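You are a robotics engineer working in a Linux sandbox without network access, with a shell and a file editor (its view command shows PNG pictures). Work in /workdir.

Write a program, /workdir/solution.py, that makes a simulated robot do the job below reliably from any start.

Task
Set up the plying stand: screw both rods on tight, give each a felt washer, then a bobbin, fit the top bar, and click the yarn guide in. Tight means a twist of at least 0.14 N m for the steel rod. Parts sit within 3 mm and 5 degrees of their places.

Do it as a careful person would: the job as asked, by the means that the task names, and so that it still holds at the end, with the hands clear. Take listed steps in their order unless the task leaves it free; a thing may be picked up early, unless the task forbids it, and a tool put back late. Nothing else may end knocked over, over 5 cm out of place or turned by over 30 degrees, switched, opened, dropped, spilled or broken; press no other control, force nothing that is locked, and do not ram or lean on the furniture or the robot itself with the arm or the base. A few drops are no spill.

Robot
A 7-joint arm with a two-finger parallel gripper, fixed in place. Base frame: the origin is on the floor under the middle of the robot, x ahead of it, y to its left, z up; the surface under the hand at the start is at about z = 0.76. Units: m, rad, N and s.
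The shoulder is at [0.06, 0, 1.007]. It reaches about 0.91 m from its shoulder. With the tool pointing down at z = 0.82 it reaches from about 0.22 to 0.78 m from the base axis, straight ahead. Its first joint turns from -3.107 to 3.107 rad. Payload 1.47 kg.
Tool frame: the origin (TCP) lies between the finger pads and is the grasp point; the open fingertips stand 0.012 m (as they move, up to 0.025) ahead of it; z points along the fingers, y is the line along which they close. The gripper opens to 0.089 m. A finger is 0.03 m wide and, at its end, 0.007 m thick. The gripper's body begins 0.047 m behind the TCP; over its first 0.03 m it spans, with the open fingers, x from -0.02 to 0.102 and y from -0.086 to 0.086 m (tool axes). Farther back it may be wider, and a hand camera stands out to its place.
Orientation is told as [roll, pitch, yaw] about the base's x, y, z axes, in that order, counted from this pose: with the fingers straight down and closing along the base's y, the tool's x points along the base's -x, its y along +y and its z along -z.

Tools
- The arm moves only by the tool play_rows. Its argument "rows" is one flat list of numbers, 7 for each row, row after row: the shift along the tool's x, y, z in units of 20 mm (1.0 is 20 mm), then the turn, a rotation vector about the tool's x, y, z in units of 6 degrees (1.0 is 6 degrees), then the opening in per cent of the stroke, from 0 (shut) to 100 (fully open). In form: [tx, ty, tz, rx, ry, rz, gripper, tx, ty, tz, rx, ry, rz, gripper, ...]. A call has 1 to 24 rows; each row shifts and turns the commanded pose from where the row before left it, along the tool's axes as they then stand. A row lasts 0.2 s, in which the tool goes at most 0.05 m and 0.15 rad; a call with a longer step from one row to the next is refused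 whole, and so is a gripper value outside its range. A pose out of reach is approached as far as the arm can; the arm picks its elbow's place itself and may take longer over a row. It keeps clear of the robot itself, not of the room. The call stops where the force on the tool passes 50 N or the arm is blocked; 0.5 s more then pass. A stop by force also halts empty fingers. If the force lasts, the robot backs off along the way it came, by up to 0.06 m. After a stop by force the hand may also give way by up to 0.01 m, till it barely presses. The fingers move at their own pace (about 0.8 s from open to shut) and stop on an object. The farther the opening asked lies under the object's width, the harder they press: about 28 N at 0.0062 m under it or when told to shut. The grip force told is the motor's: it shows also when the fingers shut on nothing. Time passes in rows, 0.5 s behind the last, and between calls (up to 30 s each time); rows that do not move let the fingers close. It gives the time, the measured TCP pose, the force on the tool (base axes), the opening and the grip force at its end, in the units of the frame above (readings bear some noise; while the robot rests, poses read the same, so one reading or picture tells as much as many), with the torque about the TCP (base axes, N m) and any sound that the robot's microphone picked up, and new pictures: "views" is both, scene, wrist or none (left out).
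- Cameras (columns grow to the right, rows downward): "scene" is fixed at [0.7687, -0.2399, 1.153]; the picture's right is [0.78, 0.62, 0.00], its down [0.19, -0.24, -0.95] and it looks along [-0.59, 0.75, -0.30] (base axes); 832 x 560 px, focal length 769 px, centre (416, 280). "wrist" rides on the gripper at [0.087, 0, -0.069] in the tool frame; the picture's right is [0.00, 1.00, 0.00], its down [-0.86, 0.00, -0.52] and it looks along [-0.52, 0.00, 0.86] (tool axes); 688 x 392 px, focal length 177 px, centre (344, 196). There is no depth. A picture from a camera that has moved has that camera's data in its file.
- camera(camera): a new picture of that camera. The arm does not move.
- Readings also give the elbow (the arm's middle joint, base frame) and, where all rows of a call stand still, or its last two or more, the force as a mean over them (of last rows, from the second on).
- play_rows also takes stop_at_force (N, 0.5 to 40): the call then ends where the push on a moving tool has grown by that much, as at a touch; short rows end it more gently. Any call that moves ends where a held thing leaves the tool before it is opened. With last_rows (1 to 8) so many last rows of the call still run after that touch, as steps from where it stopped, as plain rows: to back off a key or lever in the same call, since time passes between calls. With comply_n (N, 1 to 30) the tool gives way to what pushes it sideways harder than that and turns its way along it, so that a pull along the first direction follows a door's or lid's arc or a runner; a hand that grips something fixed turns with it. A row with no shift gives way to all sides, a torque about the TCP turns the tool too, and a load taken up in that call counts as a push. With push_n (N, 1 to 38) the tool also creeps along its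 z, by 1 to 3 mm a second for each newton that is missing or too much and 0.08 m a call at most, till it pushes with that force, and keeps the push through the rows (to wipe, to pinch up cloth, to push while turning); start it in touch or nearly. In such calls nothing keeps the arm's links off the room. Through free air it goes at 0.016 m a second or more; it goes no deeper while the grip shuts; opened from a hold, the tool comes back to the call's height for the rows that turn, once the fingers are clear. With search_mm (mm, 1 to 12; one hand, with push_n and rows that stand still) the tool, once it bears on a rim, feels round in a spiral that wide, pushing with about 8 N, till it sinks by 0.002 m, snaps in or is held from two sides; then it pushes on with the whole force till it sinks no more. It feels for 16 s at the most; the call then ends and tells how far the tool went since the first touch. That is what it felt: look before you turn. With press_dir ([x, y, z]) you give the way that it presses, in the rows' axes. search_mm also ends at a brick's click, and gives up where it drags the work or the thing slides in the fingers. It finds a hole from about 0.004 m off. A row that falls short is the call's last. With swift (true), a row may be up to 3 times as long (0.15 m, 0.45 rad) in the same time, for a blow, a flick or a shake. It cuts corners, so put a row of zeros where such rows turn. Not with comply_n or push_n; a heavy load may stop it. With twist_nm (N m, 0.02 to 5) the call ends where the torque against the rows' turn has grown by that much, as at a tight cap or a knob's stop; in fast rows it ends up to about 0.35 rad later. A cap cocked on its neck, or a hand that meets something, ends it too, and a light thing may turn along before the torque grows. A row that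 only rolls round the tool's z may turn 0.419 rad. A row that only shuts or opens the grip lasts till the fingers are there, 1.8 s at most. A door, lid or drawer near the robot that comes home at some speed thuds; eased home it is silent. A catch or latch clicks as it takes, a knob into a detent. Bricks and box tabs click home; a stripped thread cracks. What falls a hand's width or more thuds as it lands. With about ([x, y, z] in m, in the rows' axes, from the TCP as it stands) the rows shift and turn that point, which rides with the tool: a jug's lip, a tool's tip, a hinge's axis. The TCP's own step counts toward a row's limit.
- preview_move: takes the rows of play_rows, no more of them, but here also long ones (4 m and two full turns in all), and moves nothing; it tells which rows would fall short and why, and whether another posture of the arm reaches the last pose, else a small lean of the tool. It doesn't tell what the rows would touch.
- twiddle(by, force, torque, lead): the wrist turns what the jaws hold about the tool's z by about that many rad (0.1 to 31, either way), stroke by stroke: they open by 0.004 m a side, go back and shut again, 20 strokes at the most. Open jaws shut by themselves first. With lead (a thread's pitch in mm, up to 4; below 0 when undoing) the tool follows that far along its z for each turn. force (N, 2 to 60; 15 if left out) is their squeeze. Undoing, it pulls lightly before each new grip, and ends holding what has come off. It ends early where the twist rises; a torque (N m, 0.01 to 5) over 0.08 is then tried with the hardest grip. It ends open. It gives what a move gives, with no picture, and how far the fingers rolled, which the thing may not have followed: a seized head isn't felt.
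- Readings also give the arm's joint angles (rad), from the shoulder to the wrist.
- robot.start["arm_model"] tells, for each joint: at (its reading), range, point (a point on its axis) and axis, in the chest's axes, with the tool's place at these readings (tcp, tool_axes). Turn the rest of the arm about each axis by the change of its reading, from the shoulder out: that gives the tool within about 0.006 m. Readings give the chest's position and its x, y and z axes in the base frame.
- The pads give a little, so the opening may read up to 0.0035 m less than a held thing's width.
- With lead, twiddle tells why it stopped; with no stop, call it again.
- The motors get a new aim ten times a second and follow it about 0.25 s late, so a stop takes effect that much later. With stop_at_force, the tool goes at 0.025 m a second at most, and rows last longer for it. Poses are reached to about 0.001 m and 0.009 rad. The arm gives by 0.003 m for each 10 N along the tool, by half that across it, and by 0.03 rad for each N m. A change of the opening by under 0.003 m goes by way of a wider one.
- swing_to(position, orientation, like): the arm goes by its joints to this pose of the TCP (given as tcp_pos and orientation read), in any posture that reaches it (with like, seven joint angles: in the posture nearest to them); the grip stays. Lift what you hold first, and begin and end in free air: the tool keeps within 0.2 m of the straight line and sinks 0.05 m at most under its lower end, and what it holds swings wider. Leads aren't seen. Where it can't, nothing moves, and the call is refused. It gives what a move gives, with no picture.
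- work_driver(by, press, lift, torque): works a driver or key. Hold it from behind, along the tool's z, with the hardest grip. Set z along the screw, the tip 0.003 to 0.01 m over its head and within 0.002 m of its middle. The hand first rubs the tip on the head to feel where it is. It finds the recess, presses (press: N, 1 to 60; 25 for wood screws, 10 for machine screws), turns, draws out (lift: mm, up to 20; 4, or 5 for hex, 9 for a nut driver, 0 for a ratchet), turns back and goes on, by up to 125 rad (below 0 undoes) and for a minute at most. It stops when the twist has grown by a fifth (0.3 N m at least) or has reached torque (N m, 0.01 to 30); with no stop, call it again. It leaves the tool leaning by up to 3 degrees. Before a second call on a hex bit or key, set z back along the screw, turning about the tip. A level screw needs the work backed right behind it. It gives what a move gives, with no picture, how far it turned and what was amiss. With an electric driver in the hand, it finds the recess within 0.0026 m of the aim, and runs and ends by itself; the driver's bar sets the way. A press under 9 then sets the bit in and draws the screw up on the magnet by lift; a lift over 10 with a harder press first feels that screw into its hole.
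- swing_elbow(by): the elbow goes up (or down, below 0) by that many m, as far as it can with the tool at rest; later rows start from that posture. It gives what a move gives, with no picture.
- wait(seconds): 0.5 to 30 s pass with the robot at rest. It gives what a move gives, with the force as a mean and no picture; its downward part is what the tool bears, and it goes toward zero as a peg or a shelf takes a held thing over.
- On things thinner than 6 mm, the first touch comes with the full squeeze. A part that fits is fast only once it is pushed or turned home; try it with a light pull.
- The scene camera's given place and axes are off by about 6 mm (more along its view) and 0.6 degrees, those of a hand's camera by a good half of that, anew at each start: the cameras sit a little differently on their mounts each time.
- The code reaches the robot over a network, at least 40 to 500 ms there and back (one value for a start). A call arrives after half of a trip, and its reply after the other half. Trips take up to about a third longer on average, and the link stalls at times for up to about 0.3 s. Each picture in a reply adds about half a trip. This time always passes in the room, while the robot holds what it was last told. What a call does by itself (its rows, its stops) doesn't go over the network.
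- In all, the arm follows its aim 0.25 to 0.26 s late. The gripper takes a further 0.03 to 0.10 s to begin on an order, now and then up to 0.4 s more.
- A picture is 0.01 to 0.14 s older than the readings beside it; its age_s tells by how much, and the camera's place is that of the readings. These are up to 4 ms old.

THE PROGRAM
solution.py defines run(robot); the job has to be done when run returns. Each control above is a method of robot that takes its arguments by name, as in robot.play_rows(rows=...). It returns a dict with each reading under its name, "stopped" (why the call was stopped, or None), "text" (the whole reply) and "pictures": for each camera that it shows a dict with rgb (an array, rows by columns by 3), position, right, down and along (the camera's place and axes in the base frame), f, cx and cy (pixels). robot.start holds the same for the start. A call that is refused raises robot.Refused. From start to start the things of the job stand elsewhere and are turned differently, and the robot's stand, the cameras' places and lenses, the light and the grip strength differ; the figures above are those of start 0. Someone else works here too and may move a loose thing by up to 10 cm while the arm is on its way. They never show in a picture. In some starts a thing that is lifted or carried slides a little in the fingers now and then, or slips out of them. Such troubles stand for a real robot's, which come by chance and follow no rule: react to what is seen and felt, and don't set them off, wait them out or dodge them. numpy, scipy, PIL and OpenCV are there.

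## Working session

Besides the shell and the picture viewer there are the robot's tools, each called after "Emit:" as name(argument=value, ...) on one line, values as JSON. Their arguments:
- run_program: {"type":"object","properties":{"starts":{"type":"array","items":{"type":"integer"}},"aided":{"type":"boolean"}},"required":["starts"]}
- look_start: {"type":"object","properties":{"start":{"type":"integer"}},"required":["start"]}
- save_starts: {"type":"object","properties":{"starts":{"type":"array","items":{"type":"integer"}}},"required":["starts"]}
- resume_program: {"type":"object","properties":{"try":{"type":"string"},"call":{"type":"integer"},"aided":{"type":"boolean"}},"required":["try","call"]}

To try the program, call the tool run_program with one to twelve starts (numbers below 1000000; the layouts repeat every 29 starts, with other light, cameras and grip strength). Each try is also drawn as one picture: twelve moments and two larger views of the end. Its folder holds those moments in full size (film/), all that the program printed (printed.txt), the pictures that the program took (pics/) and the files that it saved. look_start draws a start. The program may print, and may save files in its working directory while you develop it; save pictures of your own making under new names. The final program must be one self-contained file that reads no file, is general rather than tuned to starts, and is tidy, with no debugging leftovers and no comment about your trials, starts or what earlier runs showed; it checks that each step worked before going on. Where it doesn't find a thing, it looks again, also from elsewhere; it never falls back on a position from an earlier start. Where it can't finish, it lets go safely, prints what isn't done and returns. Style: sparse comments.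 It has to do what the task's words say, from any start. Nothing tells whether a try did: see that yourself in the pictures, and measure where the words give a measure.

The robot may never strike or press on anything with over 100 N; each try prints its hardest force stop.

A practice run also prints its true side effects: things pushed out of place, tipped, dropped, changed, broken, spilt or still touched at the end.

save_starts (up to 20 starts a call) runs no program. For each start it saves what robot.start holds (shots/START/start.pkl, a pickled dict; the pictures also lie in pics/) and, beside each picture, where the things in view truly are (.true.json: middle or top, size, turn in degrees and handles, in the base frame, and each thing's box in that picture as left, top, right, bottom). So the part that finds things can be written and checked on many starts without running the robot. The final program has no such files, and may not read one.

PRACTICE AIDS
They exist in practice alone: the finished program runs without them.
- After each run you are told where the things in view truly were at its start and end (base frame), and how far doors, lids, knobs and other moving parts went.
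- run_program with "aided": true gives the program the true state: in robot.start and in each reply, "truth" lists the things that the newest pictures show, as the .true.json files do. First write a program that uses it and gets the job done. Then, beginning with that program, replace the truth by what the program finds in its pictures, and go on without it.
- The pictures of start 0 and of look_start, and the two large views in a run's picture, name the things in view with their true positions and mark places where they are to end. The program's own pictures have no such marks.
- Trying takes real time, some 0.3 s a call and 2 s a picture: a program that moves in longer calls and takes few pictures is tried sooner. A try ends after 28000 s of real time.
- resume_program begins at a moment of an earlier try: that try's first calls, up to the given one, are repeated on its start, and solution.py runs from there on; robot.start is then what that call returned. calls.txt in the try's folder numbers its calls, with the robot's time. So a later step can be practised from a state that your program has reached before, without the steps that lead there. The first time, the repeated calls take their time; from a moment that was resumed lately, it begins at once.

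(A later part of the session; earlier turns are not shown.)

```bash
cd /workdir && cat src/b_parts.py src/c_arm.py
```

```text
@dataclass
class Solid:
    """An upright cylinder or box in a part's frame.

    The cue is the colour that marks it out. Of its outline the pictures are searched for the
    top, the bottom, the sides, and the crease between the top face and the near side.
    """
    low: float
    high: float
    radius: float = 0.0
    half: tuple = (0.0, 0.0)
    at: tuple = (0.0, 0.0)
    cue: str = ""
    edges: str = "top bottom sides"

    def rim(self):
        """Points round the solid, their outward normals and their spacing."""
        if self.radius:
            turn = np.linspace(0, 2 * np.pi, 36, endpoint=False)
            normals = np.column_stack([np.cos(turn), np.sin(turn)])
            return self.at + self.radius * normals, normals, self.radius * turn[1]
        points, normals = [], []
        for normal in np.array([(1, 0), (0, 1), (-1, 0), (0, -1)]):
            reach = np.abs(normal[::-1]) @ self.half - 0.006
            for along in np.linspace(-reach, reach, int(2 * reach / 0.004) + 1):
                points.append(normal * self.half + along * normal[::-1])
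                normals.append(normal)
        return np.array(points) + self.at, np.array(normals, float), 0.004

    def shell(self):
        points = self.rim()[0][::3]
        return np.vstack([np.column_stack([points, np.full(len(points), z)]) for z in (self.low, self.high)])

    def outline(self, eye):
        """The edges that show from eye, as rows of point, tangent, outward normal and spacing."""
        points, normals, spacing = self.rim()
        facing = np.sum((eye[:2] - points) * normals, axis=1) > 0
        above = eye[2] > self.high
        rims = {"top": (self.high, facing != above), "crease": (self.high, facing & above),
                "bottom": (self.low, facing != (eye[2] < self.low))}
        rows = [(*p, z, -n[1] * spacing, n[0] * spacing, 0, *n, 0)
                for name, (z, shown) in rims.items() if name in self.edges
                for p, n in zip(points[shown], normals[shown])]
        towards = eye[:2] - self.at
        if "sides" in self.edges and 0 < self.radius < np.linalg.norm(towards):
            heights = np.arange(self.low + 0.002, self.high - 0.001, 0.004)
            for sign in (-1, 1):
                n = spin(sign * np.arccos(self.radius / np.linalg.norm(towards))) @ towards / np.linalg.norm(towards)
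                rows += [(*(self.at + self.radius * n), z, 0, 0, 0.004, *n, 0) for z in heights]
        return np.reshape(rows, (-1, 3, 3))

    def hides(self, eye, points):
        """Whether the solid stands between the eye and these points, or nearly so."""
        ray = points - eye
        slab = (np.array([[self.low], [self.high]]) - eye[2]) / (ray[:, 2] + 1e-9)
        enter, leave = np.maximum(slab.min(0), 0), np.minimum(slab.max(0), 1 - 0.002 / np.linalg.norm(ray, axis=1))
        nearest = ray[:, :2] @ (self.at - eye[:2]) / (np.sum(ray[:, :2] ** 2, axis=1) + 1e-12)
        passes = eye[:2] + np.stack([enter, np.clip(nearest, enter, leave), leave])[..., None] * ray[:, :2]
        aside = np.linalg.norm(np.maximum(np.abs(passes - self.at) - self.half, 0), axis=-1).min(0)
        return (enter < leave) & (aside < self.radius + 0.0015)


def disc(height, radius, at=(0.0, 0.0), cue="dark"):
    return Solid(height, height, radius, at=at, cue=cue, edges="top crease")


SOLIDS = {
    "base": [Solid(0, 0.029, half=(0.1, 0.055), cue="wood", edges="top crease"),
             disc(0.029, 0.0093, SOCKET, "brass"), disc(0.029, 0.0048, SOCKET),
             *[Solid(0.029, 0.038, 0.004, at=stud) for stud in STUDS]],
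    "board": [Solid(0, 0.018, half=(0.0553, 0.0853), cue="wood")],
    "rod": [Solid(0.0007, 0.0155, 0.0122, cue="dull", edges="bottom sides"), disc(0.0153, 0.0122, cue="brass"),
            Solid(0.016, 0.135, 0.005), Solid(0.135, 0.156, 0.003)],
    "washer": [Solid(0.0005, 0.0055, 0.0187, cue="red")],
    "bobbin": [Solid(0.0925, 0.0995, 0.0288, cue="pale"), Solid(0.008, 0.092, 0.0244, cue="purple", edges="sides"),
               Solid(0.0005, 0.0072, 0.0288, cue="pale")],
    "bar": [Solid(0, 0.014, half=(0.068, 0.011), cue="wood"),
            disc(0.014, 0.0037, (-0.05, 0)), disc(0.014, 0.0037, (0.05, 0))],
    "guide": [Solid(0.015, 0.066, 0.009, cue="red", edges="bottom sides"),
              Solid(0, 0.014, 0.004), Solid(0.066, 0.092, 0.0105)],
}
HAND = "hand"


def placement(x, y, z, yaw=0.0):
    matrix = np.eye(4)
    matrix[:2, :2], matrix[:3, 3] = spin(yaw), (x, y, z)
    return matrix


def apply(matrix, points):
    return np.asarray(points) @ matrix[:3, :3].T + matrix[:3, 3]


@dataclass(eq=False)
class Part:
    """A thing and its place on its holder: another thing, the hand, or none if it stands loose."""
    kind: str
    holder: object = None
    local: np.ndarray = None

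    @property
    def solids(self):
        return SOLIDS[self.kind]

    @property
    def height(self):
        return max(solid.high for solid in self.solids)

    def shell(self):
        return np.vstack([solid.shell() for solid in self.solids])


class Arm:
    """The robot's moves, in terms of poses, and its latest readings."""

    STROKE = 0.089

    def __init__(self, robot):
        self.robot = robot
        self.kinematics = Kinematics(robot.start)
        self.opening = self.STROKE
        self.sounds = ""
        self.read(robot.start)

    def read(self, reply):
        self.reply = reply
        self.axes = Rotation.from_euler("xyz", reply["orientation"]).as_matrix() @ np.diag([-1.0, 1, -1])
        self.pose = np.r_[reply["tcp_pos"], Rotation.from_matrix(self.axes @ FLIP).as_euler("ZXY")]
        self.tool = np.vstack([np.column_stack([self.axes, self.pose[:3]]), (0, 0, 0, 1)])
        self.gap = reply["finger_gap"]
        self.sounds += str(reply.get("heard", ""))

    def at(self, point):
        return self.pose[:3] + self.axes @ point

    def play(self, path, **options):
        """Follows the path from its first pose on; False if the call was stopped."""
        axes = axes_of(path)
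        back = axes[:-1].transpose(0, 2, 1)
        shift = np.einsum("nij,nj->ni", back, np.diff(path[:, :3], axis=0)) / 0.02
        turn = Rotation.from_matrix(back @ axes[1:]).as_rotvec() / rad(6)
        rows = np.column_stack([shift, turn, np.full(len(shift), 100 * self.opening / self.STROKE)])
        for first in range(0, len(rows), 24):
            self.read(self.robot.play_rows(rows=rows[first:first + 24].ravel().tolist(), **options))
            if self.reply["stopped"] or "out of reach" in self.reply["text"]:
                return False
        return True

    def shift(self, by, step=0.02, **options):
        count = max(1, int(np.ceil(np.linalg.norm(by) / step)))
        return self.play(np.linspace(self.pose, self.pose + np.r_[by, 0, 0, 0], count + 1), **options)

    def settle(self, pose):
        """Makes up the last small error exactly, in the present posture."""
        if (np.linalg.norm(pose[:3] - self.pose[:3]) > 0.02
                or Rotation.from_matrix(axes_of(pose).T @ self.axes).magnitude() > 0.15):
            raise Trouble("the hand did not get to its place")
        self.swing(pose, self.reply["joint angles"])

    def swing(self, pose, like):
        orientation = Rotation.from_matrix(axes_of(pose) @ np.diag([-1.0, 1, -1])).as_euler("xyz")
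        self.read(self.robot.swing_to(position=pose[:3].tolist(), orientation=orientation.tolist(), like=list(like)))

    def grip(self, opening):
        self.opening = opening
        self.play(np.array([self.pose, self.pose]))

    def rest(self):
        self.read(self.robot.wait(seconds=0.5))

    def twist(self, point):
        """The torque on the hand about the vertical through point."""
        return self.reply["ft_torque"][2] + np.cross(self.pose[:3] - point, self.reply["ft_force"])[2]
```

```bash
cd /workdir && cat src/d1_view.py src/d2_tracker.py
```

```text
# Mixes of red, green and blue that fall off from the inside of a thing to its outside.
CUES = {
    "wood": [(1, 0, -1)],
    "brass": [(0, 1, -1)],
    "dull": [(0, 0, -1)],
    "red": [(1, -1, 0)],
    "purple": [(0, -1, 1)],
    "pale": [(0, 0.6, 0), (0, 1, -1)],
    "dark": [(-0.5, -0.5, 0)],
}


def sample(image, pixels):
    x, y = np.moveaxis(np.clip(pixels, -1e4, 1e4).astype(np.float32), -1, 0)
    return cv2.remap(image, x, y, cv2.INTER_LINEAR)


class View:
    """A picture; mount is the correction (shift and turn) to its camera's given place."""

    def __init__(self, picture, mount=np.zeros(6)):
        image = picture["rgb"].astype(np.float32)
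        flat = image[::4, ::4].reshape(-1, 3)
        light = flat.mean(1)
        grey = flat[(np.ptp(flat, axis=1) < 0.22 * light) & (light > 30) & (light < 200)]
        self.image = image * (grey.mean() / grey.mean(0) if len(grey) > 100 else np.float32(1))
        self.free = np.pad(np.ones(np.subtract(image.shape[:2], 8), np.uint8), 4)
        self.given = np.column_stack([picture["right"], picture["down"], picture["along"]]), picture["position"]
        self.focus, self.centre = picture["f"], np.array([picture["cx"], picture["cy"]]) - 0.5
        self.adjust(mount)

    def adjust(self, mount):
        axes, place = self.given
        self.axes, self.eye = axes @ Rotation.from_rotvec(mount[3:]).as_matrix(), place + axes @ mount[:3]

    def project(self, points):
        local = (points - self.eye) @ self.axes
        return self.centre + self.focus * local[..., :2] / np.maximum(local[..., 2:], 1e-3)

    def cast(self, pixels, height):
        """Where the rays through these pixels meet the level at this height."""
        rays = np.column_stack([(pixels - self.centre) / self.focus, np.ones(len(pixels))]) @ self.axes.T
        return self.eye + rays * (height - self.eye[2]) / np.minimum(rays[:, 2:], -1e-3)

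    def mask_hand(self, tool, gap):
        left, right, body = hand_pieces(gap)[:3]
        for piece in (left, right, body + (0.003, 0, 0.005)):
            points = apply(tool, piece)
            corners = self.project(points[(points - self.eye) @ self.axes[:, 2] > 0.015])
            cv2.fillConvexPoly(self.free, cv2.convexHull(corners.round().astype(np.int32)), 0)

    def shows(self, points):
        return sample(self.free, self.project(points)[None])[0] > 0

    def crossings(self, pixels, normals, cue, reach):
        """The colour steps within reach along each normal: their offsets and strengths."""
        steps = np.arange(-round(2 * reach) - 2, round(2 * reach) + 3) / 2
        line = pixels[:, None] + steps[:, None] * normals[:, None]
        aside = normals[:, None, ::-1] * (1, -1)
        colours = sum(sample(self.image, line + k * aside) for k in (-1, 0, 1)) / 3
        fall = -2 * ndimage.gaussian_filter1d(colours, 1.2, axis=1, order=1, mode="nearest")
        fall = (fall @ np.transpose(CUES[cue])).max(-1)
        before, here, after = fall[:, :-2], fall[:, 1:-1], fall[:, 2:]
        peak = (here >= before) & (here > after) & (here > 3)
        offsets = steps[1:-1] + 0.25 * (before - after) / np.minimum(before - 2 * here + after, -1e-6) * peak
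        return offsets, peak * here ** 2 / (here ** 2 + 8 ** 2)

    def proposals(self, face, around, span, count):
        """Likely places (x, y, yaw) of a level face, from its rim in a view from straight above."""
        cell, size = 0.003, int(np.hypot(*face.half) / 0.003 + face.radius / 0.003) + 2
        ticks = np.arange(-span - size * cell, span + size * cell, cell)
        grid = np.stack(np.broadcast_arrays(around[0] + ticks, around[1] + ticks[:, None], TABLE + face.high), -1)
        pixels = self.project(grid)
        plan = sample(self.image @ np.float32(CUES[face.cue][0]), pixels)
        slope = np.dstack([ndimage.gaussian_filter(plan, 1.2, order=order) for order in ((0, 1), (1, 0))])
        slope *= sample(cv2.erode(self.free, np.ones((5, 5))), pixels)[..., None]
        slope /= -np.linalg.norm(slope, axis=2, keepdims=True) - 4
        points, normals, _ = face.rim()
        yaws = [0.0] if face.radius else rad(np.arange(0, 180, 4))
        scores = []
        for yaw in yaws:
            pattern = np.zeros((2 * size + 1, 2 * size + 1, 2), np.float32)
            column, row = (points @ spin(yaw).T / cell).round().astype(int).T + size
            pattern[row, column] = normals @ spin(yaw).T
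            scores.append(cv2.matchTemplate(slope, pattern, cv2.TM_CCORR) / len(points))
        best, turn = np.max(scores, axis=0), np.argmax(scores, axis=0)
        peaks = np.argwhere((best == ndimage.maximum_filter(best, 9)) & (best > 0.25))
        return [(*grid[row + size, column + size, :2], yaws[turn[row, column]])
                for row, column in sorted(peaks, key=lambda peak: -best[tuple(peak)])[:count]]


class Tracker:
    """A Kalman filter for the camera's mounting and the parts' places, fed by edges in pictures.

    Each has six entries in the state, a shift and a turn, in the axes of what holds it.
    """

    def __init__(self, arm, parts):
        self.arm, self.parts = arm, parts
        self.mount = np.zeros(6)
        self.spread = np.zeros((6 * len(parts) + 6,) * 2)
        self.spread[:6, :6] = np.diag([0.003] * 3 + [0.006] * 3) ** 2

    def frame(self, part):
        if part is None or part is HAND:
            return np.eye(4) if part is None else self.arm.tool
        return self.frame(part.holder) @ part.local

    def root(self, part):
        return part if part.holder in (None, HAND) else self.root(part.holder)

    def family(self, body):
        return [part for part in self.parts if self.root(part) is body]

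    def placed(self):
        return [part for part in self.parts if self.root(part).local is not None]

    def slot(self, part):
        first = 6 * self.parts.index(part) + 6
        return slice(first, first + 6)

    def state(self):
        return self.mount, self.spread.copy(), [part.local for part in self.parts]

    def restore(self, state):
        self.mount, self.spread = state[0], state[1].copy()
        for part, local in zip(self.parts, state[2]):
            part.local = local

    def set_place(self, part, local, shift, turn, pivot=0.0):
        part.local = local
        self.spread[self.slot(part)] = self.spread[:, self.slot(part)] = 0
        self.loosen(part, shift, turn, pivot)

    def loosen(self, part, shift, turn, pivot=0.0):
        """Adds doubt: mm along the part's own axes, and degrees about a point on its axis."""
        axes = part.local[:3, :3]
        modes = np.block([[axes, np.cross(axes.T, -pivot * axes[:, 2]).T], [0 * axes, axes]])
        modes *= np.r_[np.multiply(shift, 0.001), rad(turn)]
        self.spread[self.slot(part), self.slot(part)] += modes @ modes.T

    def nudge(self, step):
        self.mount = self.mount + step[:6]
        for part in self.placed():
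            shift, turn = step[self.slot(part)].reshape(2, 3)
            part.local = part.local.copy()
            part.local[:3, 3] += shift
            part.local[:3, :3] = Rotation.from_rotvec(turn).as_matrix() @ part.local[:3, :3]

    def gradient(self, part, points, ways):
        """How the state moves these points of the part along these directions."""
        rows = np.zeros((len(points), len(self.spread)))
        while part not in (None, HAND):
            axes = self.frame(part.holder)[:3, :3]
            lever = points - self.frame(part)[:3, 3]
            rows[:, self.slot(part)] = np.hstack([ways @ axes, np.cross(lever, ways) @ axes])
            part = part.holder
        return rows

    def feel(self, part, height):
        """Takes in that the part's underside was felt at this height."""
        origin = self.frame(part)[:3, 3]
        row = self.gradient(part, origin[None], UP[None])[0]
        gain = self.spread @ row / (row @ self.spread @ row + 0.0005 ** 2)
        self.spread -= np.outer(gain, row @ self.spread)
        self.nudge(gain * (height - origin[2]))

    def marks(self, view, parts):
        """For each solid, the pixels of its edges in view, their normals, gradients and weights."""
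        view.adjust(self.mount)
        owners, rows = [], []
        for part in parts:
            frame = self.frame(part)
            for solid in (solid for solid in part.solids if solid.cue):
                owners.append((part, solid))
                rows.append(solid.outline(apply(np.linalg.inv(frame), view.eye)) @ frame[:3, :3].T)
                rows[-1][:, 0] += frame[:3, 3]
        index = np.repeat(np.arange(len(rows)), [len(group) for group in rows])
        points, tangents, outward = np.vstack(rows).transpose(1, 0, 2)
        pixels = view.project(points)
        shown = view.shows(points)
        for part in self.placed():
            back = np.linalg.inv(self.frame(part))
            for solid in (solid for solid in part.solids if solid.high > solid.low):
                own = np.array([p is part and s is solid for p, s in owners])[index]
                shown[shown] = own[shown] | ~solid.hides(apply(back, view.eye), apply(back, points[shown]))
        along = view.project(points + tangents / 10) - pixels
        length = np.linalg.norm(along, axis=1) + 1e-9
        normals = along[:, ::-1] * (1, -1) / length[:, None]
        normals *= np.sign(np.sum(normals * (view.project(points + outward / 1000) - pixels), axis=1))[:, None]
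        local = (points - view.eye) @ view.axes
        pull = np.column_stack([view.focus * normals, -np.sum(normals * (pixels - view.centre), axis=1)])
        pull /= local[:, 2:]
        marks = []
        for number, (part, solid) in enumerate(owners):
            mine = shown & (index == number)
            if 10 * length[mine].sum() > 8:
                gradient = self.gradient(part, points[mine], pull[mine] @ view.axes.T)
                gradient[:, :6] = -np.hstack([pull[mine], np.cross(local[mine], pull[mine])])
                marks.append((part, solid, pixels[mine], normals[mine], gradient, np.minimum(1, 10 * length[mine] / 3)))
        return marks

    def fit(self, view, parts):
        """Moves the estimate onto the picture's edges. Gives the share of the outline that was
        found, and how much of the outline is in view."""
        size, total, narrowing = len(self.spread), np.zeros(len(self.spread)), 1.5
        for _ in range(3):
            marks = self.marks(view, parts)
            if not marks:
                return 0.0, 0.0
            # Each solid may also look a little swollen or shifted in one picture.
            slack = [np.column_stack([0.3 * np.ones(len(mark[3])), 0.12 * mark[3]]) for mark in marks]
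            rows = np.hstack([np.vstack([mark[4] for mark in marks]), linalg.block_diag(*slack)])
            prior = linalg.block_diag(self.spread, np.eye(3 * len(marks)))
            doubt = np.sqrt(np.sum(rows @ prior * rows, axis=1)).clip(0, 8)
            reach = 2.5 + 2 * narrowing * doubt.max()
            found = [view.crossings(pixels, normals, solid.cue, reach) for _, solid, pixels, normals, *_ in marks]
            offsets, strengths = (np.vstack(half) for half in zip(*found))
            weights = np.concatenate([mark[5] for mark in marks])
            start = np.r_[total, np.zeros(3 * len(marks))]
            step = np.zeros(len(prior))
            for _ in range(4):
                width = np.maximum(0.8, narrowing * doubt)
                narrowing *= 0.72
                trust = strengths * np.exp(-0.5 * ((offsets - (rows @ step)[:, None]) / width[:, None]) ** 2)
                offset, trust = offsets[np.arange(len(rows)), trust.argmax(1)], trust.max(1)
                weighted = rows.T * weights * trust / (0.5 * width) ** 2
                posterior = np.linalg.solve(np.eye(len(prior)) + prior @ weighted @ rows, prior)
                step = posterior @ weighted @ (offset + rows @ start) - start
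            self.nudge(step[:size])
            total += step[:size]
        self.spread = (posterior + posterior.T)[:size, :size] / 2
        ends = np.cumsum([0] + [len(mark[5]) for mark in marks[:-1]])
        amounts = np.add.reduceat(weights, ends)
        self.detail = [(m[0].kind, m[0].solids.index(m[1]), round(a), s, 0.3 * d) for m, a, s, d in zip(marks, amounts, np.add.reduceat(weights * trust, ends) / amounts, step[size::3])]
        return np.average(np.add.reduceat(weights * trust, ends) / amounts, weights=amounts ** 0.5), amounts.sum()

    def trial(self, view, parts):
        state = self.state()
        result = self.fit(view, parts)
        self.restore(state)
        return result
```

```bash
cd /workdir && cat src/e_job.py
```

```text
@dataclass
class Grasp:
    """How a part is taken: height of the grip on it, its width there, and the hand's room."""
    height: float
    width: float
    opening: float
    depth: float
    lift: float


GRASPS = {
    "rod": Grasp(0.127, 0.010, 0.030, 0.024, 0.10),
    "washer": Grasp(0.003, 0.038, 0.052, 0.0075, 0.10),
    "bobbin": Grasp(0.096, 0.058, 0.076, 0.019, 0.12),
    "bar": Grasp(0.009, 0.022, 0.036, 0.0065, 0.10),
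    "guide": Grasp(0.0815, 0.021, 0.036, 0.011, 0.07),
}
HEADINGS = rad(np.arange(-175, 180, 5))
PITCH = 0.00125
TIGHT = 0.14


class Job:
    def __init__(self, robot):
        self.arm = Arm(robot)
        self.scene = Scene(robot, self.arm)

    def merit(self, poses, opening, lift, without=()):
        """Above zero where the hand has room and reach, 1 where it has plenty of both."""
        room = self.arm.kinematics.room
        reach = np.minimum(room(poses) - 0.05, room(raised(poses, lift)))
        space = clearance(poses, hand_points(opening), self.scene.blocks(without)) - 0.002
        return np.minimum(np.tanh(reach / 0.3), np.tanh(space / 0.01))

    def travel(self, goal, opening=None):
        """Goes to the goal over the top of everything, drawing in where reach demands it."""
        arm, held = self.arm, self.scene.held
        points = hand_points(max(arm.gap, opening or 0))
        if held:
            points = np.vstack([points, part_points(held, self.scene.hold)])
        blocks = self.scene.blocks()
        ends = np.array([arm.pose, goal])
        level = ROD_TOP + 0.025 - (points @ axes_of(ends).transpose(0, 2, 1))[..., 2].min()
        tops = []
        for end in ends:
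            ladder = np.linspace(end, raised(end, max(0, level - end[2])), 16)
            tops.append(ladder[max(0, np.cumprod(arm.kinematics.room(ladder) > 0.03).sum() - 1)])
        options = []
        for limit, aside in ((0.9, 0), (0.62, 0), (0.54, 0), (0.46, 0), (0.54, 0.15), (0.54, -0.15)):
            vias = np.array(tops)
            side = bearing(vias) + aside
            radius = np.minimum(limit, np.linalg.norm(vias[:, :2] - SHOULDER, axis=1))
            vias[:, :2] = SHOULDER + radius[:, None] * np.column_stack([np.cos(side), np.sin(side)])
            vias[:, 2] = np.maximum(vias[:, 2], level)
            vias[:, 3] += aside
            if limit < 0.9:
                vias[:, 4:] *= (0, bool(held))
            crossing = between([tops[0], *vias, tops[1]], step=0.015)
            if arm.kinematics.room(crossing)[1:].min(initial=1) > 0:
                options.append((clearance(crossing, points, blocks, 0.015).min(), -len(options), vias))
                if options[-1][0] > 0.012:
                    break
        if not options or max(options)[0] < 0.004:
            raise Trouble("no free way for the hand")
        vias = max(options)[2]
        clear = arm.play(between([arm.pose, tops[0], vias[0]]))
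        arm.opening = opening or arm.opening
        if not (clear and arm.play(between([arm.pose, vias[1], tops[1], goal]))):
            raise Trouble("the arm was stopped on its way")
        arm.settle(goal)

    def descend(self, point, goal, force=4):
        """Lowers a tool-frame point onto the goal, easing off sideways rubs; gives the height left."""
        arm = self.arm
        for _ in range(12):
            before = arm.at(point)
            arrived = arm.shift(np.r_[np.clip(goal[:2] - before[:2], -0.001, 0.001), goal[2] - before[2]],
                                step=0.005, stop_at_force=force)
            if arrived or before[2] - arm.at(point)[2] < 0.001:
                break
        return arm.at(point)[2] - goal[2]

    def pick_options(self, part, tilt, grasp):
        """The poses in which the part could be taken at this tilt, and their merits."""
        axes, origin = self.scene.frame(part)
        headings, rolls = bearing(origin) + HEADINGS, 0.0
        if part.kind == "bar":
            headings = np.arctan2(axes[1, 0], axes[0, 0]) + np.array([[0], [np.pi]])
            rolls = rad([0, -6, 6, -12, 12])
        if part.kind == "guide":
            headings = np.arctan2(axes[1, 1], axes[0, 1]) + np.array([0, np.pi])
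        poses = pose_for(origin + grasp.height * UP, pad_point(tilt, grasp.width, grasp.depth),
                         headings, tilt, rolls).reshape(-1, 6)
        return poses, self.merit(poses, grasp.opening, grasp.lift, (part, part.holder)) - 2 * np.abs(poses[:, 4])

    def choose_tilt(self, part, tilts, placing):
        """The tilt that serves best both for taking the part and for placing it."""
        best, choice = 0, None
        for rank, tilt in enumerate(rad(tilts)):
            if best > 0.95 ** rank:
                break
            merit = 0.95 ** rank * min(self.pick_options(part, tilt, GRASPS[part.kind])[1].max(), placing(tilt))
            if merit > best:
                best, choice = merit, tilt
        if choice is None:
            raise Trouble(f"no way to take the {part.kind} to its place")
        return choice

    def pick(self, part, tilts, placing):
        arm, scene, grasp = self.arm, self.scene, GRASPS[part.kind]
        tilt = self.choose_tilt(part, tilts, placing)
        poses, merits = self.pick_options(part, tilt, grasp)
        pose = poses[merits.argmax()]
        grip = pad_point(tilt, grasp.width, grasp.depth)
        spot = lambda: scene.frame(part)[1] + grasp.height * UP
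        planned = spot()
        self.travel(raised(pose, SOLIDS[part.kind][-1].high - grasp.height + grasp.depth + 0.025), grasp.opening)
        scene.look(part)
        if np.linalg.norm(spot() - planned) > 0.008:
            raise Trouble(f"the {part.kind} has been moved")
        if part.kind == "bar":
            axes = scene.frame(part)[0]
            pose[3] += wrap(2 * (np.arctan2(axes[1, 0], axes[0, 0]) - pose[3])) / 2
        arm.settle(pose_for(np.r_[spot()[:2], arm.at(grip)[2]], grip, pose[3], tilt, pose[4]))
        if self.descend(grip, spot(), 3) > 0.003:
            raise Trouble(f"the hand met something over the {part.kind}")
        scene.look(part)
        error = spot() - arm.at(grip)
        if np.linalg.norm(error) > 0.005:
            raise Trouble(f"the {part.kind} is not between the fingers")
        if np.linalg.norm(error) > 0.001:
            arm.shift(error)
        arm.grip(0)
        if not self.grips(grasp.width):
            arm.grip(grasp.opening)
            raise Trouble(f"the fingers missed the {part.kind}")
        scene.take(part, grasp.height)
        arm.shift(0.03 * UP, step=0.008)
        self.check_hold()

    def grips(self, width):
        return -0.004 < self.arm.gap - width < 0.003

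    def check_hold(self):
        part = self.scene.held
        if not self.grips(GRASPS[part.kind].width):
            raise Trouble(f"the {part.kind} slipped out of the fingers")

    def place_poses(self, kind, seat, height, tilt, headings=None, rolls=0.0):
        """Poses that would hold a part of this kind with its underside at height over a seat."""
        grasp = GRASPS[kind]
        point = self.scene.on_base(seat, height + grasp.height)
        grip = self.scene.grip if self.scene.held else pad_point(tilt, grasp.width, grasp.depth)
        return pose_for(point, grip, bearing(point) + HEADINGS if headings is None else headings, tilt, rolls)

    def present(self, seat, entry, heading, roll=0.0, offset=(0, 0)):
        """Holds the part just over the entry to its seat, aligned by sight."""
        arm, scene = self.arm, self.scene
        kind, yaw = scene.held.kind, scene.yaw(scene.base)

        def over(gap):
            turn = wrap(scene.yaw(scene.base) - yaw) * (kind == "bar")
            return self.place_poses(kind, np.add(seat, offset), entry + gap, scene.hold[2], heading + turn, roll)

        goal = over(0.018)
        if np.linalg.norm(goal[:2] - arm.pose[:2]) > 0.01 or abs(wrap(goal[3] - arm.pose[3])) > 0.1:
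            self.travel(goal)
        else:
            arm.shift((goal[2] - arm.pose[2]) * UP, step=0.01)
        self.check_hold()
        scene.look(scene.base)
        if np.linalg.norm(over(0.018)[:3] - goal[:3]) > 0.012:
            raise Trouble(f"the {kind} is not over its place")
        arm.settle(over(0.006))

    def insert(self, seat, entry, end, heading, roll=0.0):
        """Threads the held part from entry down to end, trying around where it catches."""
        arm, scene = self.arm, self.scene
        part = scene.held
        for offset in ((0, 0), (0, 0), (0.0012, 0), (-0.0012, 0), (0, 0.0012), (0, -0.0012)):
            self.present(seat, entry, heading, roll, offset)
            left = self.descend(scene.grip, scene.on_base(np.add(seat, offset), end + part.pivot))
            scene.touched(scene.base)
            self.check_hold()
            if left < min(0.012, (entry - end) / 2):
                return left
        raise Trouble(f"the {part.kind} does not go on")

    def release(self, seat):
        part = self.scene.held
        self.arm.grip(GRASPS[part.kind].opening)
        self.scene.put(part, seat)

    def arc(self, poses, opening, lift, without=()):
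        """The longest run of these headings that the hand can sweep, from its start."""
        free = self.merit(poses, opening, lift, without) > 0.25
        runs, count = ndimage.label(free & (np.abs(HEADINGS) < 2.5))
        return max((poses[runs == run][::-1] for run in range(1, count + 1)), key=len, default=poses[:0])

    def rod_arc(self, stud, tilt, rod):
        poses = self.place_poses("rod", stud, BASE_TOP + 0.005, tilt)
        arc = self.arc(poses, GRASPS["rod"].opening, 0.03, (rod,))
        return arc if len(arc) and self.arm.kinematics.room(raised(self.door(arc), 0.07)) > 0.03 else arc[:0]

    def door(self, arc):
        """The pose of the arc in which the hand rises most easily."""
        return arc[np.abs(swivel(arc)).argmin()]

    def foot_arc(self, stud, rod):
        point, tilt = self.scene.on_base(stud, FOOT_TOP - 0.003), rad(39)
        poses = pose_for(point, pad_point(tilt, 0.025, 0.0105), bearing(point) + HEADINGS, tilt)
        return self.arc(poses, 0.04, 0.1, (rod, self.scene.base))

    def sweep(self, grip, angle, sink=0.0, **options):
        """Turns the hand clockwise about the vertical through grip; gives the angle it went."""
        arm = self.arm
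        start = arm.pose
        count = 1 + int(abs(angle) / (0.13 if np.abs(start[4:]).max() > 0.02 else 0.4 if arm.opening else 0.26))
        share = np.linspace(0, 1, count + 1)
        path = pose_for(arm.at(grip) - np.outer(share, sink * UP), grip, start[3] - angle * share, start[5], start[4])
        if np.abs(start[4:]).max() < 0.02:
            path[:, 4:] = 0
        wrist = arm.reply["joint angles"][6]
        arm.play(path, **options)
        turned = start[3] - arm.pose[3]
        return turned + 2 * np.pi * np.round((arm.reply["joint angles"][6] - wrist - turned) / (2 * np.pi))

    def start_thread(self, rod, stud):
        """Sets the held rod on its stud and turns it till a light pull no longer lifts it."""
        arm, scene = self.arm, self.scene
        for attempt in range(4):
            arc = self.rod_arc(stud, scene.hold[2], rod)
            if len(arc) < 10:
                raise Trouble("no room to turn the rod")
            self.present(stud, BASE_TOP + 0.009, arc[0, 3])
            left = self.descend(scene.grip, scene.on_base(stud, BASE_TOP + rod.pivot), 3)
            scene.touched(scene.base)
            down = (arm.axes.T @ -UP).tolist()
            if attempt > 1:
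                arm.play(np.array([arm.pose] * 3), push_n=8, search_mm=4, press_dir=down)
            turned = self.sweep(scene.grip, arc[0, 3] - arc[-1, 3], push_n=3, press_dir=down)
            self.check_hold()
            if self.holds_fast():
                return turned
        raise Trouble("the rod's thread does not take")

    def holds_fast(self):
        """Whether a light pull fails to lift the held rod."""
        arm, start = self.arm, self.arm.pose[2]
        for _ in range(8):
            if not arm.shift(0.003 * UP, step=0.001, stop_at_force=7) or arm.reply["ft_force"][2] < -4.5:
                self.check_hold()
                return True
            if arm.pose[2] > start + 0.003:
                break
        return False

    def run_down(self, rod, stud, turned):
        """Spins the rod down by its shaft, stroke by stroke, till it bottoms."""
        arm, grasp = self.arm, GRASPS["rod"]
        arcs = [self.rod_arc(stud, tilt, rod) for tilt in (0, rad(-20), rad(-30), arm.pose[5])]
        arc = arcs[np.argmax([len(arc) * speed for arc, speed in zip(arcs, (2, 1, 1, 1))])]
        door, angle = self.door(arc), arc[0, 3] - arc[-1, 3]
        grip = pad_point(door[5], grasp.width, grasp.depth)
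        if abs(door[5] - arm.pose[5]) > 0.05:
            self.sweep(grip, swivel(arm.pose) - swivel(door))
            arm.play(between([arm.pose, door]))
        while turned < 9 * 2 * np.pi:
            self.sweep(grip, swivel(arm.pose) - swivel(arc[0]))
            arm.settle(arc[0])
            arm.grip(0)
            if not self.grips(grasp.width):
                raise Trouble("the rod is not between the fingers")
            turned += self.sweep(grip, angle, PITCH * angle / (2 * np.pi), twist_nm=0.06)
            bottomed = arm.reply["stopped"] and turned > 5 * 2 * np.pi
            arm.grip(grasp.opening)
            if bottomed:
                break
        if arm.kinematics.room(raised(arm.pose, 0.07)) < 0.03:
            self.sweep(grip, swivel(arm.pose) - swivel(door))

    def tighten(self, rod, stud):
        """Twists the rod tight by its foot, where the fingers have leverage."""
        arm, scene = self.arm, self.scene
        arc = self.foot_arc(stud, rod)
        if len(arc) < 3:
            raise Trouble("no room to reach the rod's foot")
        arc = arc[max(0, (len(arc) - 10) // 2):][:10]
        tilt = arc[0, 5]
        grip = pad_point(tilt, 0.025, 0.0105)
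        self.travel(raised(arc[0], 0.1), 0.04)
        scene.look(scene.base)
        point = scene.on_base(stud, FOOT_TOP - 0.003)
        start = pose_for(point, grip, arc[0, 3], tilt)
        arm.settle(raised(start, 0.1))
        if self.descend(grip, point + 0.003 * UP) > 0.003:
            raise Trouble("the hand met something near the rod's foot")
        scene.touched(scene.base)
        firm = 0
        for _ in range(10):
            arm.settle(start)
            arm.grip(0)
            if not self.grips(0.025):
                raise Trouble("the rod's foot is not between the fingers")
            for _ in arc[1:]:
                self.sweep(grip, rad(5))
                twists = [arm.twist(point)]
                while np.mean(twists) > 0.9 * TIGHT and len(twists) < 5:
                    arm.rest()
                    twists.append(arm.twist(point))
                firm += np.mean(twists) > 1.1 * TIGHT
                if np.mean(twists) > 1.4 * TIGHT or firm == 3:
                    arm.grip(0.04)
                    return
            arm.grip(0.04)
            self.sweep(grip, wrap(arm.pose[3] - start[3]))
        raise Trouble("the rod does not get tight")

    def fit_rod(self, rod, stud):
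        if rod.holder is not self.scene.base:
            if rod.holder is not HAND:
                self.pick(rod, (0, -12, -20, -28, -36), lambda tilt: min(1, len(self.rod_arc(stud, tilt, rod)) / 24))
            turned = self.start_thread(rod, stud)
            self.release((*stud, BASE_TOP - TABLE))
            self.run_down(rod, stud, turned)
        self.tighten(rod, stud)

    def fit_round(self, part, stud, seated, end):
        """Threads a washer or a bobbin onto a rod; end is its height where the fingers let go."""
        grasp, scene = GRASPS[part.kind], self.scene
        rod = [p for p in scene.parts if p.kind == "rod" and p.seat[:2] == stud]

        def options(tilt):
            poses = self.place_poses(part.kind, stud, end, tilt)
            return poses, self.merit(poses, grasp.opening, ROD_TOP + 0.02 - end, rod)

        if part.holder is not HAND:
            self.pick(part, (0, -12, -20, -28), lambda tilt: options(tilt)[1].max())
        poses, merits = options(scene.hold[2])
        self.insert(stud, ROD_TOP, end, poses[merits.argmax(), 3])
        self.release((*stud, seated - TABLE))

    def fit_washer(self, washer, stud):
        self.fit_round(washer, stud, FOOT_TOP, ROD_TOP - 0.06)

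    def fit_bobbin(self, bobbin, stud):
        self.fit_round(bobbin, stud, FOOT_TOP + 0.006, FOOT_TOP + 0.004)

    def fit_bar(self, bar):
        scene, middle = self.scene, (0.0, STUDS[0][1])

        def options(tilt):
            headings = scene.yaw(scene.base) + np.array([[0], [np.pi]])
            poses = self.place_poses("bar", middle, ROD_SHOULDER, tilt, headings, rad([0, -3, 3, -6, 6, -9, 9]))
            poses = poses.reshape(-1, 6)
            return poses, self.merit(poses, GRASPS["bar"].opening, 0.04) * 0.1 ** (np.abs(poses[:, 4]) / 0.15)

        if bar.holder is not HAND:
            self.pick(bar, (0, -10, 10, -20, 20, -30, -36), lambda tilt: options(tilt)[1].max())
        poses, merits = options(scene.hold[2])
        heading, roll = poses[merits.argmax(), 3:5]
        self.insert(middle, ROD_TOP, ROD_SHOULDER - 0.002 if abs(roll) < 0.06 else ROD_TOP - 0.007, heading, roll)
        self.release((*middle, ROD_SHOULDER - TABLE))

    def fit_guide(self, guide):
        scene, seated = self.scene, BASE_TOP - 0.014

        def options(tilt):
            poses = self.place_poses("guide", SOCKET, seated, tilt, scene.yaw(scene.base) + rad([-90, 90]))
            return poses, self.merit(poses, GRASPS["guide"].opening, 0.04, (guide,))

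        if guide.holder is not HAND:
            self.pick(guide, (0, 10, -10, 20, -20, -5), lambda tilt: options(tilt)[1].max())
        poses, merits = options(scene.hold[2])
        self.arm.sounds = ""
        self.insert(SOCKET, BASE_TOP, seated - 0.002, poses[merits.argmax(), 3])
        if "snap" not in self.arm.sounds:
            self.arm.shift(-0.005 * UP, step=0.001, stop_at_force=12)
        if "snap" not in self.arm.sounds:
            raise Trouble("the guide does not click")
        self.release((*SOCKET, seated - TABLE))

    def steps(self):
        scene = self.scene
        rods, washers, bobbins = (scene.of_kind(kind) for kind in ("rod", "washer", "bobbin"))
        studs = sorted(STUDS, key=lambda stud: len(self.foot_arc(stud, None)))
        rods.sort(key=lambda rod: np.linalg.norm(scene.frame(rod)[1][:2] - SHOULDER))
        return [*[("a rod", self.fit_rod, pair) for pair in zip(rods, studs)],
                *[("a felt washer", self.fit_washer, pair) for pair in zip(washers, studs)],
                *[("a bobbin", self.fit_bobbin, pair) for pair in zip(bobbins, studs)],
                ("the top bar", self.fit_bar, scene.of_kind("bar")),
                ("the yarn guide", self.fit_guide, scene.of_kind("guide"))]

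    def withdraw(self):
        self.travel(lookout(bearing(self.arm.pose)))


def run(robot):
    job = Job(robot)
    job.scene.survey(job)
    for name, step, arguments in job.steps():
        for attempt in range(3):
            try:
                step(*arguments)
                break
            except Trouble as trouble:
                print(f"Trouble with {name}: {trouble}.")
                if "slipped" in str(trouble):
                    job.scene.look(None)
                    return
        else:
            break
    job.withdraw()
    job.scene.look(None)
```

```bash
cd /workdir && cat dev/truthscene.py dev/hook.py dev/fake.py dev/lib.py dev/data.py dev/replay1.py dev/tr.py
```

```text
class Scene:
    NAMES = dict(base='plying stand base', rod='steel rod', washer='felt washer', bobbin='plying bobbin', bar='top bar', guide='yarn guide', board='parts board')
    def __init__(self, robot, arm):
        self.robot, self.arm, self.held, self.hold = robot, arm, None, None
        self.base, self.board = Part('base'), Part('board')
        self.parts = [self.base, self.board, Part('bar'), Part('bobbin'), Part('bobbin'), Part('guide', self.board, (0, -0.06, 0.004))]
        self.parts += [Part('rod', self.board, (x, 0.06, 0.018)) for x in (-0.03, 0.03)] + [Part('washer', self.board, (x, 0, 0.026)) for x in (-0.0345, 0.0345)]
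        self.place = {}
    grip = property(lambda s: np.array([s.hold[0], 0, s.hold[1]]))
    def of_kind(self, kind): return [p for p in self.parts if p.kind == kind]
    def yaw(self, part): return self.place[part][2]
    def frame(self, part):
        if part.holder is None:
            x, y, yaw = self.place[part]
            return Rotation.from_euler('z', yaw).as_matrix(), np.array([x, y, part.seat[2]])
        if part.holder is HAND:
            axes = self.arm.axes @ FLIP @ Rotation.from_euler('y', -self.hold[2]).as_matrix()
            return axes, self.arm.at(self.grip) - part.pivot * axes[:, 2]
        axes, origin = self.frame(part.holder)
        return axes, origin + axes @ part.seat
    def on_base(self, seat, z):
        axes, origin = self.frame(self.base)
        return np.r_[(origin + axes @ (*seat[:2], 0))[:2], z]
    def blocks(self, without=()):
        out = []
        for part in self.parts:
            if part not in without and part.holder is not HAND:
                axes, origin = self.frame(part)
                out += [block(origin + axes @ (*s.at, 0), origin[2] + s.high, s.radius, s.half, np.arctan2(axes[1, 0], axes[0, 0])) for s in SOLIDS[part.kind] if s.high > s.low]
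        return out
    def touched(self, part): pass
    def take(self, part, height):
        g = self.arm.axes.T @ (self.frame(part)[1] + height * UP - self.arm.pose[:3])
        part.holder, part.pivot, self.held, self.hold = HAND, height, part, np.array([g[0], g[2], self.arm.pose[5]])
    def put(self, part, seat):
        part.sit(self.base, seat); self.held = None
    def survey(self, job):
        arm = self.arm; T = self.robot.start['truth']
        b0 = np.mean([bearing(t['centre']) for t in T if t['name'] in ('felt washer', 'plying bobbin')])
        for db in (-22, 0, 22) if bearing(arm.pose) < b0 else (22, 0, -22):
            pose = lookout(b0+rad(db))
            arm.swing(pose, arm.kinematics.solve(pose[None])[0][0].tolist())
            T = self.snap()+T
        self.update(T)
    def snap(self):
        return self.robot.camera(camera='wrist')['truth']
    def update(self, T):
        for kind in ('base', 'bar', 'board', 'bobbin'):
            ts = list({tuple(t['centre']): t for t in T if t['name'] == self.NAMES[kind]}.values())
            for k, part in enumerate(self.of_kind(kind)):
                low = [t for t in ts if t['foot_top_z'][0] < 0.763]
                if part.holder is None and low:
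                    t = min(low, key=lambda t: np.linalg.norm(t['centre'][:2]-self.place[part][:2])) if part in self.place else low[k]
                    if kind == 'bobbin' and part in self.place and np.linalg.norm(t['centre'][:2]-self.place[part][:2]) > 0.06 and len(low) < sum(p.holder is None for p in self.of_kind(kind)): continue
                    self.place[part] = np.array([*t['centre'][:2], rad(t['yaw'])])
        if self.held:
            p = self.held; axes, origin = self.frame(p); c = origin+axes[:, 2]*SOLIDS[p.kind][-1].high/2
            ts = [t for t in T if t['name'] == self.NAMES[p.kind]]
            if ts:
                t = min(ts, key=lambda t: np.linalg.norm(t['centre']-c)); e = self.arm.axes.T @ (t['centre']-c)
                print('   held', p.kind, 'offset in tool', (e*1000).round(1), 'tilt', t['tilt'])
                if 0.0015 < np.linalg.norm(e) < 0.03: self.hold[:2] += e[[0, 2]]
    def look(self, part):
        self.update(self.snap())


import pickle as _pickle, traceback as _tb, sys as _sys, time as _time
class _Spy:
    def __init__(s, robot):
        s.r, s.log, s.start, s.Refused, s.job, s.n = robot, [], robot.start, robot.Refused, None, 0
        s.lines = open('trace.txt', 'w'); s.note('start', {}, robot.start)
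    def note(s, name, kw, d):
        stack = [f.name for f in _tb.extract_stack()[:-2] if f.name not in ('run', '_run', '<module>', 'call', 'play', 'wrapped') and 'solution' in f.filename]
        e = {k: v for k, v in d.items() if k != 'pictures'}; e.update(call=name, n=s.n, stack=stack, kw={k: v for k, v in kw.items() if k != 'rows'})
        if s.job: e['pose'] = s.job.arm.pose; e['gap'] = s.job.arm.gap; e['opening'] = s.job.arm.opening
        for cam, p in (d.get('pictures') or {}).items():
            p = dict(p); p['png'] = cv2.imencode('.png', p.pop('rgb'))[1]; e['picture' if cam == 'wrist' and name == 'camera' else cam] = p
            if s.job:
                sc = s.job.scene; ix = lambda h: h if h is None or h is HAND else sc.parts.index(h)
                e['parts'] = [(q.kind, ix(q.holder), q.seat, q.pivot) for q in sc.parts]; e['hold'] = None if not sc.held else np.array(sc.hold)
        s.log.append(e)
        if 'tcp_pos' in d:
            known = ('time', 'tcp_pos', 'orientation', 'ft_', 'finger_gap', 'gripper_force', 'joint', 'elbow', 'chest', 'mean f')
            extra = [l[:70] for l in d['text'].split('\n') if l and not l.startswith(known)]
            print(s.n, '>'.join(stack[-3:]), 't%.0f' % d['time'], d['tcp_pos'], d['orientation'], 'F', d['ft_force'], d['ft_torque'][2], 'gap', d['finger_gap'], 'q', d['joint angles'][2], d['joint angles'][3], d['joint angles'][6], *extra, file=s.lines, flush=True)
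        else: print(s.n, '>'.join(stack[-3:]), name, file=s.lines, flush=True)
        s.n += 1
    def __getattr__(s, name):
        def call(**kw):
            try: d = getattr(s.r, name)(**kw)
            except s.r.Refused as e:
                print(s.n, 'REFUSED', name, e, file=s.lines, flush=True); s.n += 1; raise
            s.note(name, kw, d); return d
        return call
_run, _init, _print = run, Job.__init__, print
def run(robot):
    spy = _Spy(robot)
    def init(self, r): _init(self, r); spy.job = self
    def say(*a, **k):
        if 'file' in k: return _print(*a, **k)
        _print('   ##', *a, file=spy.lines, flush=True)
        if not str(a[0]).startswith('  '): _print(*a)
    Job.__init__ = init; globals()['print'] = say
    try: _run(spy)
    except Exception: say(_tb.format_exc()[-900:])
    finally: _pickle.dump(spy.log, open('log.pkl', 'wb'))
"""Kinematic stand-in for the robot: checks the logic offline (no physics)."""
import sys,pickle,numpy as np,os,time,importlib.util
sys.path[:0]=['/workdir/dev']
from truth import things
from scipy.spatial.transform import Rotation as Rot
def module():
    src=''.join(open('/workdir/'+f).read() for f in ('src/a_geometry.py','src/b_parts.py','src/c_arm.py','dev/truthscene.py','src/e_job.py'))
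    open('/tmp/fake_sol.py','w').write(src); sp=importlib.util.spec_from_file_location('fake_sol','/tmp/fake_sol.py'); m=importlib.util.module_from_spec(sp); sys.modules['fake_sol']=m; sp.loader.exec_module(m); return m
m=module()
class Fake:
    class Refused(Exception): pass
    def __init__(s,n):
        s.start=pickle.load(open(f'/workdir/shots/{n}/start.pkl','rb')); s.T=[t for t in things(n) if 'yaw' in t]
        if not any(t['name']=='parts board' for t in s.T):
            w=[t for t in s.T if t['name']=='felt washer']; s.T.append(dict(w[0],name='parts board',centre=list(np.mean([t['centre'] for t in w],0)),foot_top_z=[.76,.79]))
        s.start['truth']=s.T; s.p=np.array(s.start['tcp_pos']); s.R=np.diag([-1.,1,-1]); s.gap=.089; s.K=m.Kinematics(s.start); s.turn=0; s.minroom=9; s.time=0
    def reply(s,stopped=None,**k):
        pose=np.r_[s.p,Rot.from_matrix(s.R@m.FLIP).as_euler('ZXY')]; q,ok=s.K.solve(pose[None])
        return dict(tcp_pos=s.p.copy(),orientation=Rot.from_matrix(s.R@np.diag([-1.,1,-1])).as_euler('xyz'),finger_gap=s.gap,stopped=stopped,text='',ft_torque=[0,0,.25],ft_force=[0,0,0],**{'joint angles':list(q[0])},**k)
    def play_rows(s,rows,**k):
        import traceback; st=[f.name for f in traceback.extract_stack()]; P=[]
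        for r in np.reshape(rows,(-1,7)):
            assert np.linalg.norm(r[:3])<=2.5 and (np.linalg.norm(r[3:6])*np.radians(6)<=.15 or np.hypot(r[3],r[4])<1e-6),(r,st)
            s.p=s.p+s.R@r[:3]*.02; s.R=s.R@Rot.from_rotvec(r[3:6]*np.radians(6)).as_matrix(); P.append(np.r_[s.p,Rot.from_matrix(s.R@m.FLIP).as_euler('ZXY')]); s.time+=.2
        s.time+=.8; room=s.K.room(np.array(P)).min()
        if room<0: print('   short',room,st[-6:-1])
        if r[6]>0: s.gap=r[6]*.00089
        elif s.gap>0 and 'grip' in st: s.gap=.025 if 'tighten' in st else .01 if 'fit_rod' in st else .038 if 'fit_washer' in st else .058 if 'fit_bobbin' in st else .022 if 'fit_bar' in st else .018
        stop=k.get('stop_at_force')==7 or 'twist_nm' in k
        if k.get('stop_at_force')==7: s.p[2]-=.005
        if 'stop_at_force' in k and 'start_thread' in st and 'descend' in st: s.p[2]+=.008
        return s.reply('x' if stop else None,heard='snap')
    def swing_to(s,position,orientation,like):
        assert isinstance(like,list)
        s.p=np.array(position); s.R=Rot.from_euler('xyz',orientation).as_matrix()@np.diag([-1.,1,-1]); s.time+=1; return s.reply()
    def wait(s,seconds): s.time+=1; return s.reply()
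    def camera(s,camera): s.time+=.5; return dict(truth=s.T)
if __name__=='__main__':
  for n in map(int,sys.argv[1:]):
    t0=time.time(); f=Fake(n); out=[]
    ct=m.Job.choose_tilt
    def choose(self,part,*a):
        t=ct(self,part,*a); out.append('%s%d'%(part.kind[:3],round(np.degrees(t if np.isscalar(t) else t[0])))); return t
    m.Job.choose_tilt=choose; m.print=lambda *a: None if a[0].startswith('  ') else out.append(a[0])
    m.run(f); m.Job.choose_tilt=ct
    print(n,' '.join(out),'sim %.0f cpu %.0f'%(f.time,time.time()-t0),flush=True)
import sys,importlib.util,glob
def module(files,name='devsol'):
    src=''.join(open('/workdir/'+f).read() for f in files); import os
    path=f'/tmp/{name}_{os.getpid()}.py'; open(path,'w').write(src); sp=importlib.util.spec_from_file_location(name,path); m=importlib.util.module_from_spec(sp); sys.modules[name]=m; sp.loader.exec_module(m); return m
import pickle,numpy as np,cv2,glob
def load(run):
    L=pickle.load(open(f'/workdir/runs/{run}/log.pkl','rb')); out=[]
    for d in L:
        if 'picture' in d:
            d['picture']['rgb']=cv2.imdecode(d['picture']['png'],1); out.append(d)
    return L,out
def proj(p,P):
    Q=np.asarray(P)-p['position']; z=Q@p['along']; return np.stack([p['cx']+p['f']*(Q@p['right'])/z,p['cy']+p['f']*(Q@p['down'])/z],-1)
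def crop(p,P,half,k):
    u,v=proj(p,P); im=cv2.getRectSubPix(p['rgb'],(2*half[0],2*half[1]),(float(u),float(v)))
    return cv2.resize(im[:,:,::-1],None,fx=k,fy=k,interpolation=cv2.INTER_CUBIC)
def grid(ims,cols):
    ims=list(ims)
    while len(ims)%cols: ims.append(ims[0]*0)
    return np.vstack([np.hstack(ims[i:i+cols]) for i in range(0,len(ims),cols)])
def tget(T,n): return [t for t in T if t['name']==n]
"""Tracker started from the truth (with an error), run over the logged pictures."""
import sys; sys.path[:0]=['/workdir/dev']
from data import *; from lib import module; import time,types,collections
m=module(['src/a_geometry.py','src/b_parts.py','src/d1_view.py','src/d2_tracker.py'])
NAMES=dict(base='plying stand base', rod='steel rod', washer='felt washer', bobbin='plying bobbin', bar='top bar', guide='yarn guide', board='parts board')
def tool(d):
    T=np.eye(4); T[:3,:3]=m.axes_of(d['pose']); T[:3,3]=d['pose'][:3]; return T
stats=collections.defaultdict(list)
def play(run,HOOK=None):
    L,P=load(run); arm=types.SimpleNamespace(); parts=[m.Part(k[0]) for k in P[0]['parts']]; tr=m.Tracker(arm,parts); old=[0]*len(parts); t0=time.time(); errs=collections.defaultdict(list)
    T=sum([d['truth'] for d in P[:3]],[]); bobs=list({tuple(t['centre']):t for t in tget(T,'plying bobbin')}.values())
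    for d in P:
        arm.tool=tool(d)
        for i,(p,(kind,h,seat,pivot)) in enumerate(zip(parts,d['parts'])):
            if h==old[i] and p.local is not None: continue
            old[i]=h
            if h is None:
                t=tget(T,NAMES[kind])[0] if kind!='bobbin' else None
                if kind=='bobbin':
                    first=[e for e in P if 'fit_bobbin' in e['stack'] and e['parts'][3][1] is None]; t=bobs[0]
                    if first: t=min(bobs,key=lambda t:np.linalg.norm(t['centre'][:2]-first[-1]['pose'][:2]))
                    if i==4: t=[b for b in bobs if b is not t][0]
                tr.set_place(p,m.placement(t['centre'][0]+.003,t['centre'][1]-.002,.76,np.radians(t['yaw']+2)),(4,4,0),(0,0,3 if kind!='bobbin' else 0))
            elif h=='hand':
                p.holder=m.HAND; gx,gz,tilt=d['hold']; M=np.eye(4); M[:3,:3]=m.FLIP@m.Rotation.from_euler('y',-tilt).as_matrix(); M[:3,3]=(gx,0,gz)-pivot*M[:3,2]
                tr.set_place(p,M,(1,.3,2),(.3,1,.3 if kind=='bar' else 0),pivot)
            else:
                p.holder=parts[h]; play=dict(rod=.2,washer=1,bobbin=.7,bar=.4,guide=.4)[kind]
                tr.set_place(p,m.placement(seat[0],seat[1],seat[2]),(play,play,.2),(0,0,0))
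        for p in parts:
            if p.holder is None: tr.loosen(p,(.2,.2,0),(0,0,.1*(p.kind!='bobbin'))) if p.kind!='base' or 'present' not in d['stack'] and 'tighten' not in d['stack'] else tr.loosen(p,(.7,.7,0),(0,0,.5))
        v=m.View(d['picture']); v.mask_hand(arm.tool,d['gap']); s=tr.fit(v,parts)
        if HOOK: HOOK(run,d,v,tr,parts)
        for k,i,a,sup,dil in tr.detail: stats[k,i].append((a,sup,dil))
        for p in parts:
            c=m.apply(tr.frame(p),(0,0,dict(base=.019,board=.015).get(p.kind,p.height/2))); ts=tget(d['truth'],NAMES[p.kind])
            if ts and d['n']>10 and np.linalg.norm(c-arm.tool[:3,3])<.2:
                e=min((c-t['centre'] for t in ts),key=np.linalg.norm)
                if np.linalg.norm(e)<.03: errs[p.kind+('H' if p.holder is m.HAND else '')].append(np.hypot(*e[:2])*1000)
    print(run,'%.1fs'%((time.time()-t0)/len(P)),'mount',(tr.mount*1000).round(1),'sd',(np.sqrt(np.diag(tr.spread)[:6])*1000).round(2)[[0,2,3]],' '.join('%s %.1f/%.1f'%(k,np.median(v),max(v)) for k,v in sorted(errs.items())))
def report():
  for k,v in sorted(stats.items()):
    v=np.array(v); g=v[v[:,0]>12]
    if len(g): print(k,len(g),'support',np.percentile(g[:,1],[5,25,50]).round(2),'dil %.2f sd %.2f'%(g[:,2].mean(),g[:,2].std()))
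def overlay(v,tr,parts,P,half,k):
    u=v.project(np.array(P)); u=np.round(u); im=cv2.getRectSubPix(v.image.clip(0,255).astype(np.uint8),(2*half+1,2*half+1),(float(u[0]),float(u[1])))
    im=cv2.resize(im[:,:,::-1],None,fx=k,fy=k,interpolation=cv2.INTER_CUBIC)
    for mk in tr.marks(v,parts):
        for q in mk[2]: cv2.circle(im,tuple(np.round((q-u+half+.5)*k-.5).astype(int).tolist()),1,(0,255,0),-1)
    return im
if __name__=='__main__':
    for run in sys.argv[1:]: play(run)
    report()
import sys,re
run,a,b=sys.argv[1],int(sys.argv[2]),int(sys.argv[3]); on=False
for l in open(f'/workdir/runs/{run}/trace.txt'):
    w=l.split()
    if w and w[0].isdigit(): on=a<=int(w[0])<=b
    if on and (len(sys.argv)<5 or re.search(sys.argv[4],l)):
        l=re.sub(r'stopped in row (\d+): the (force|torque|held)[^;]*(;.*)?',r'STOP\1\2',l.rstrip()); l=re.sub(r' q \S+ (\S+) (\S+)',r' q\1,\2',l); l=l.replace(', ',',').replace('0.','.'); l=re.sub(r'^(\d+) \w+>',r'\1 ',l)
        print(l[:210])
```

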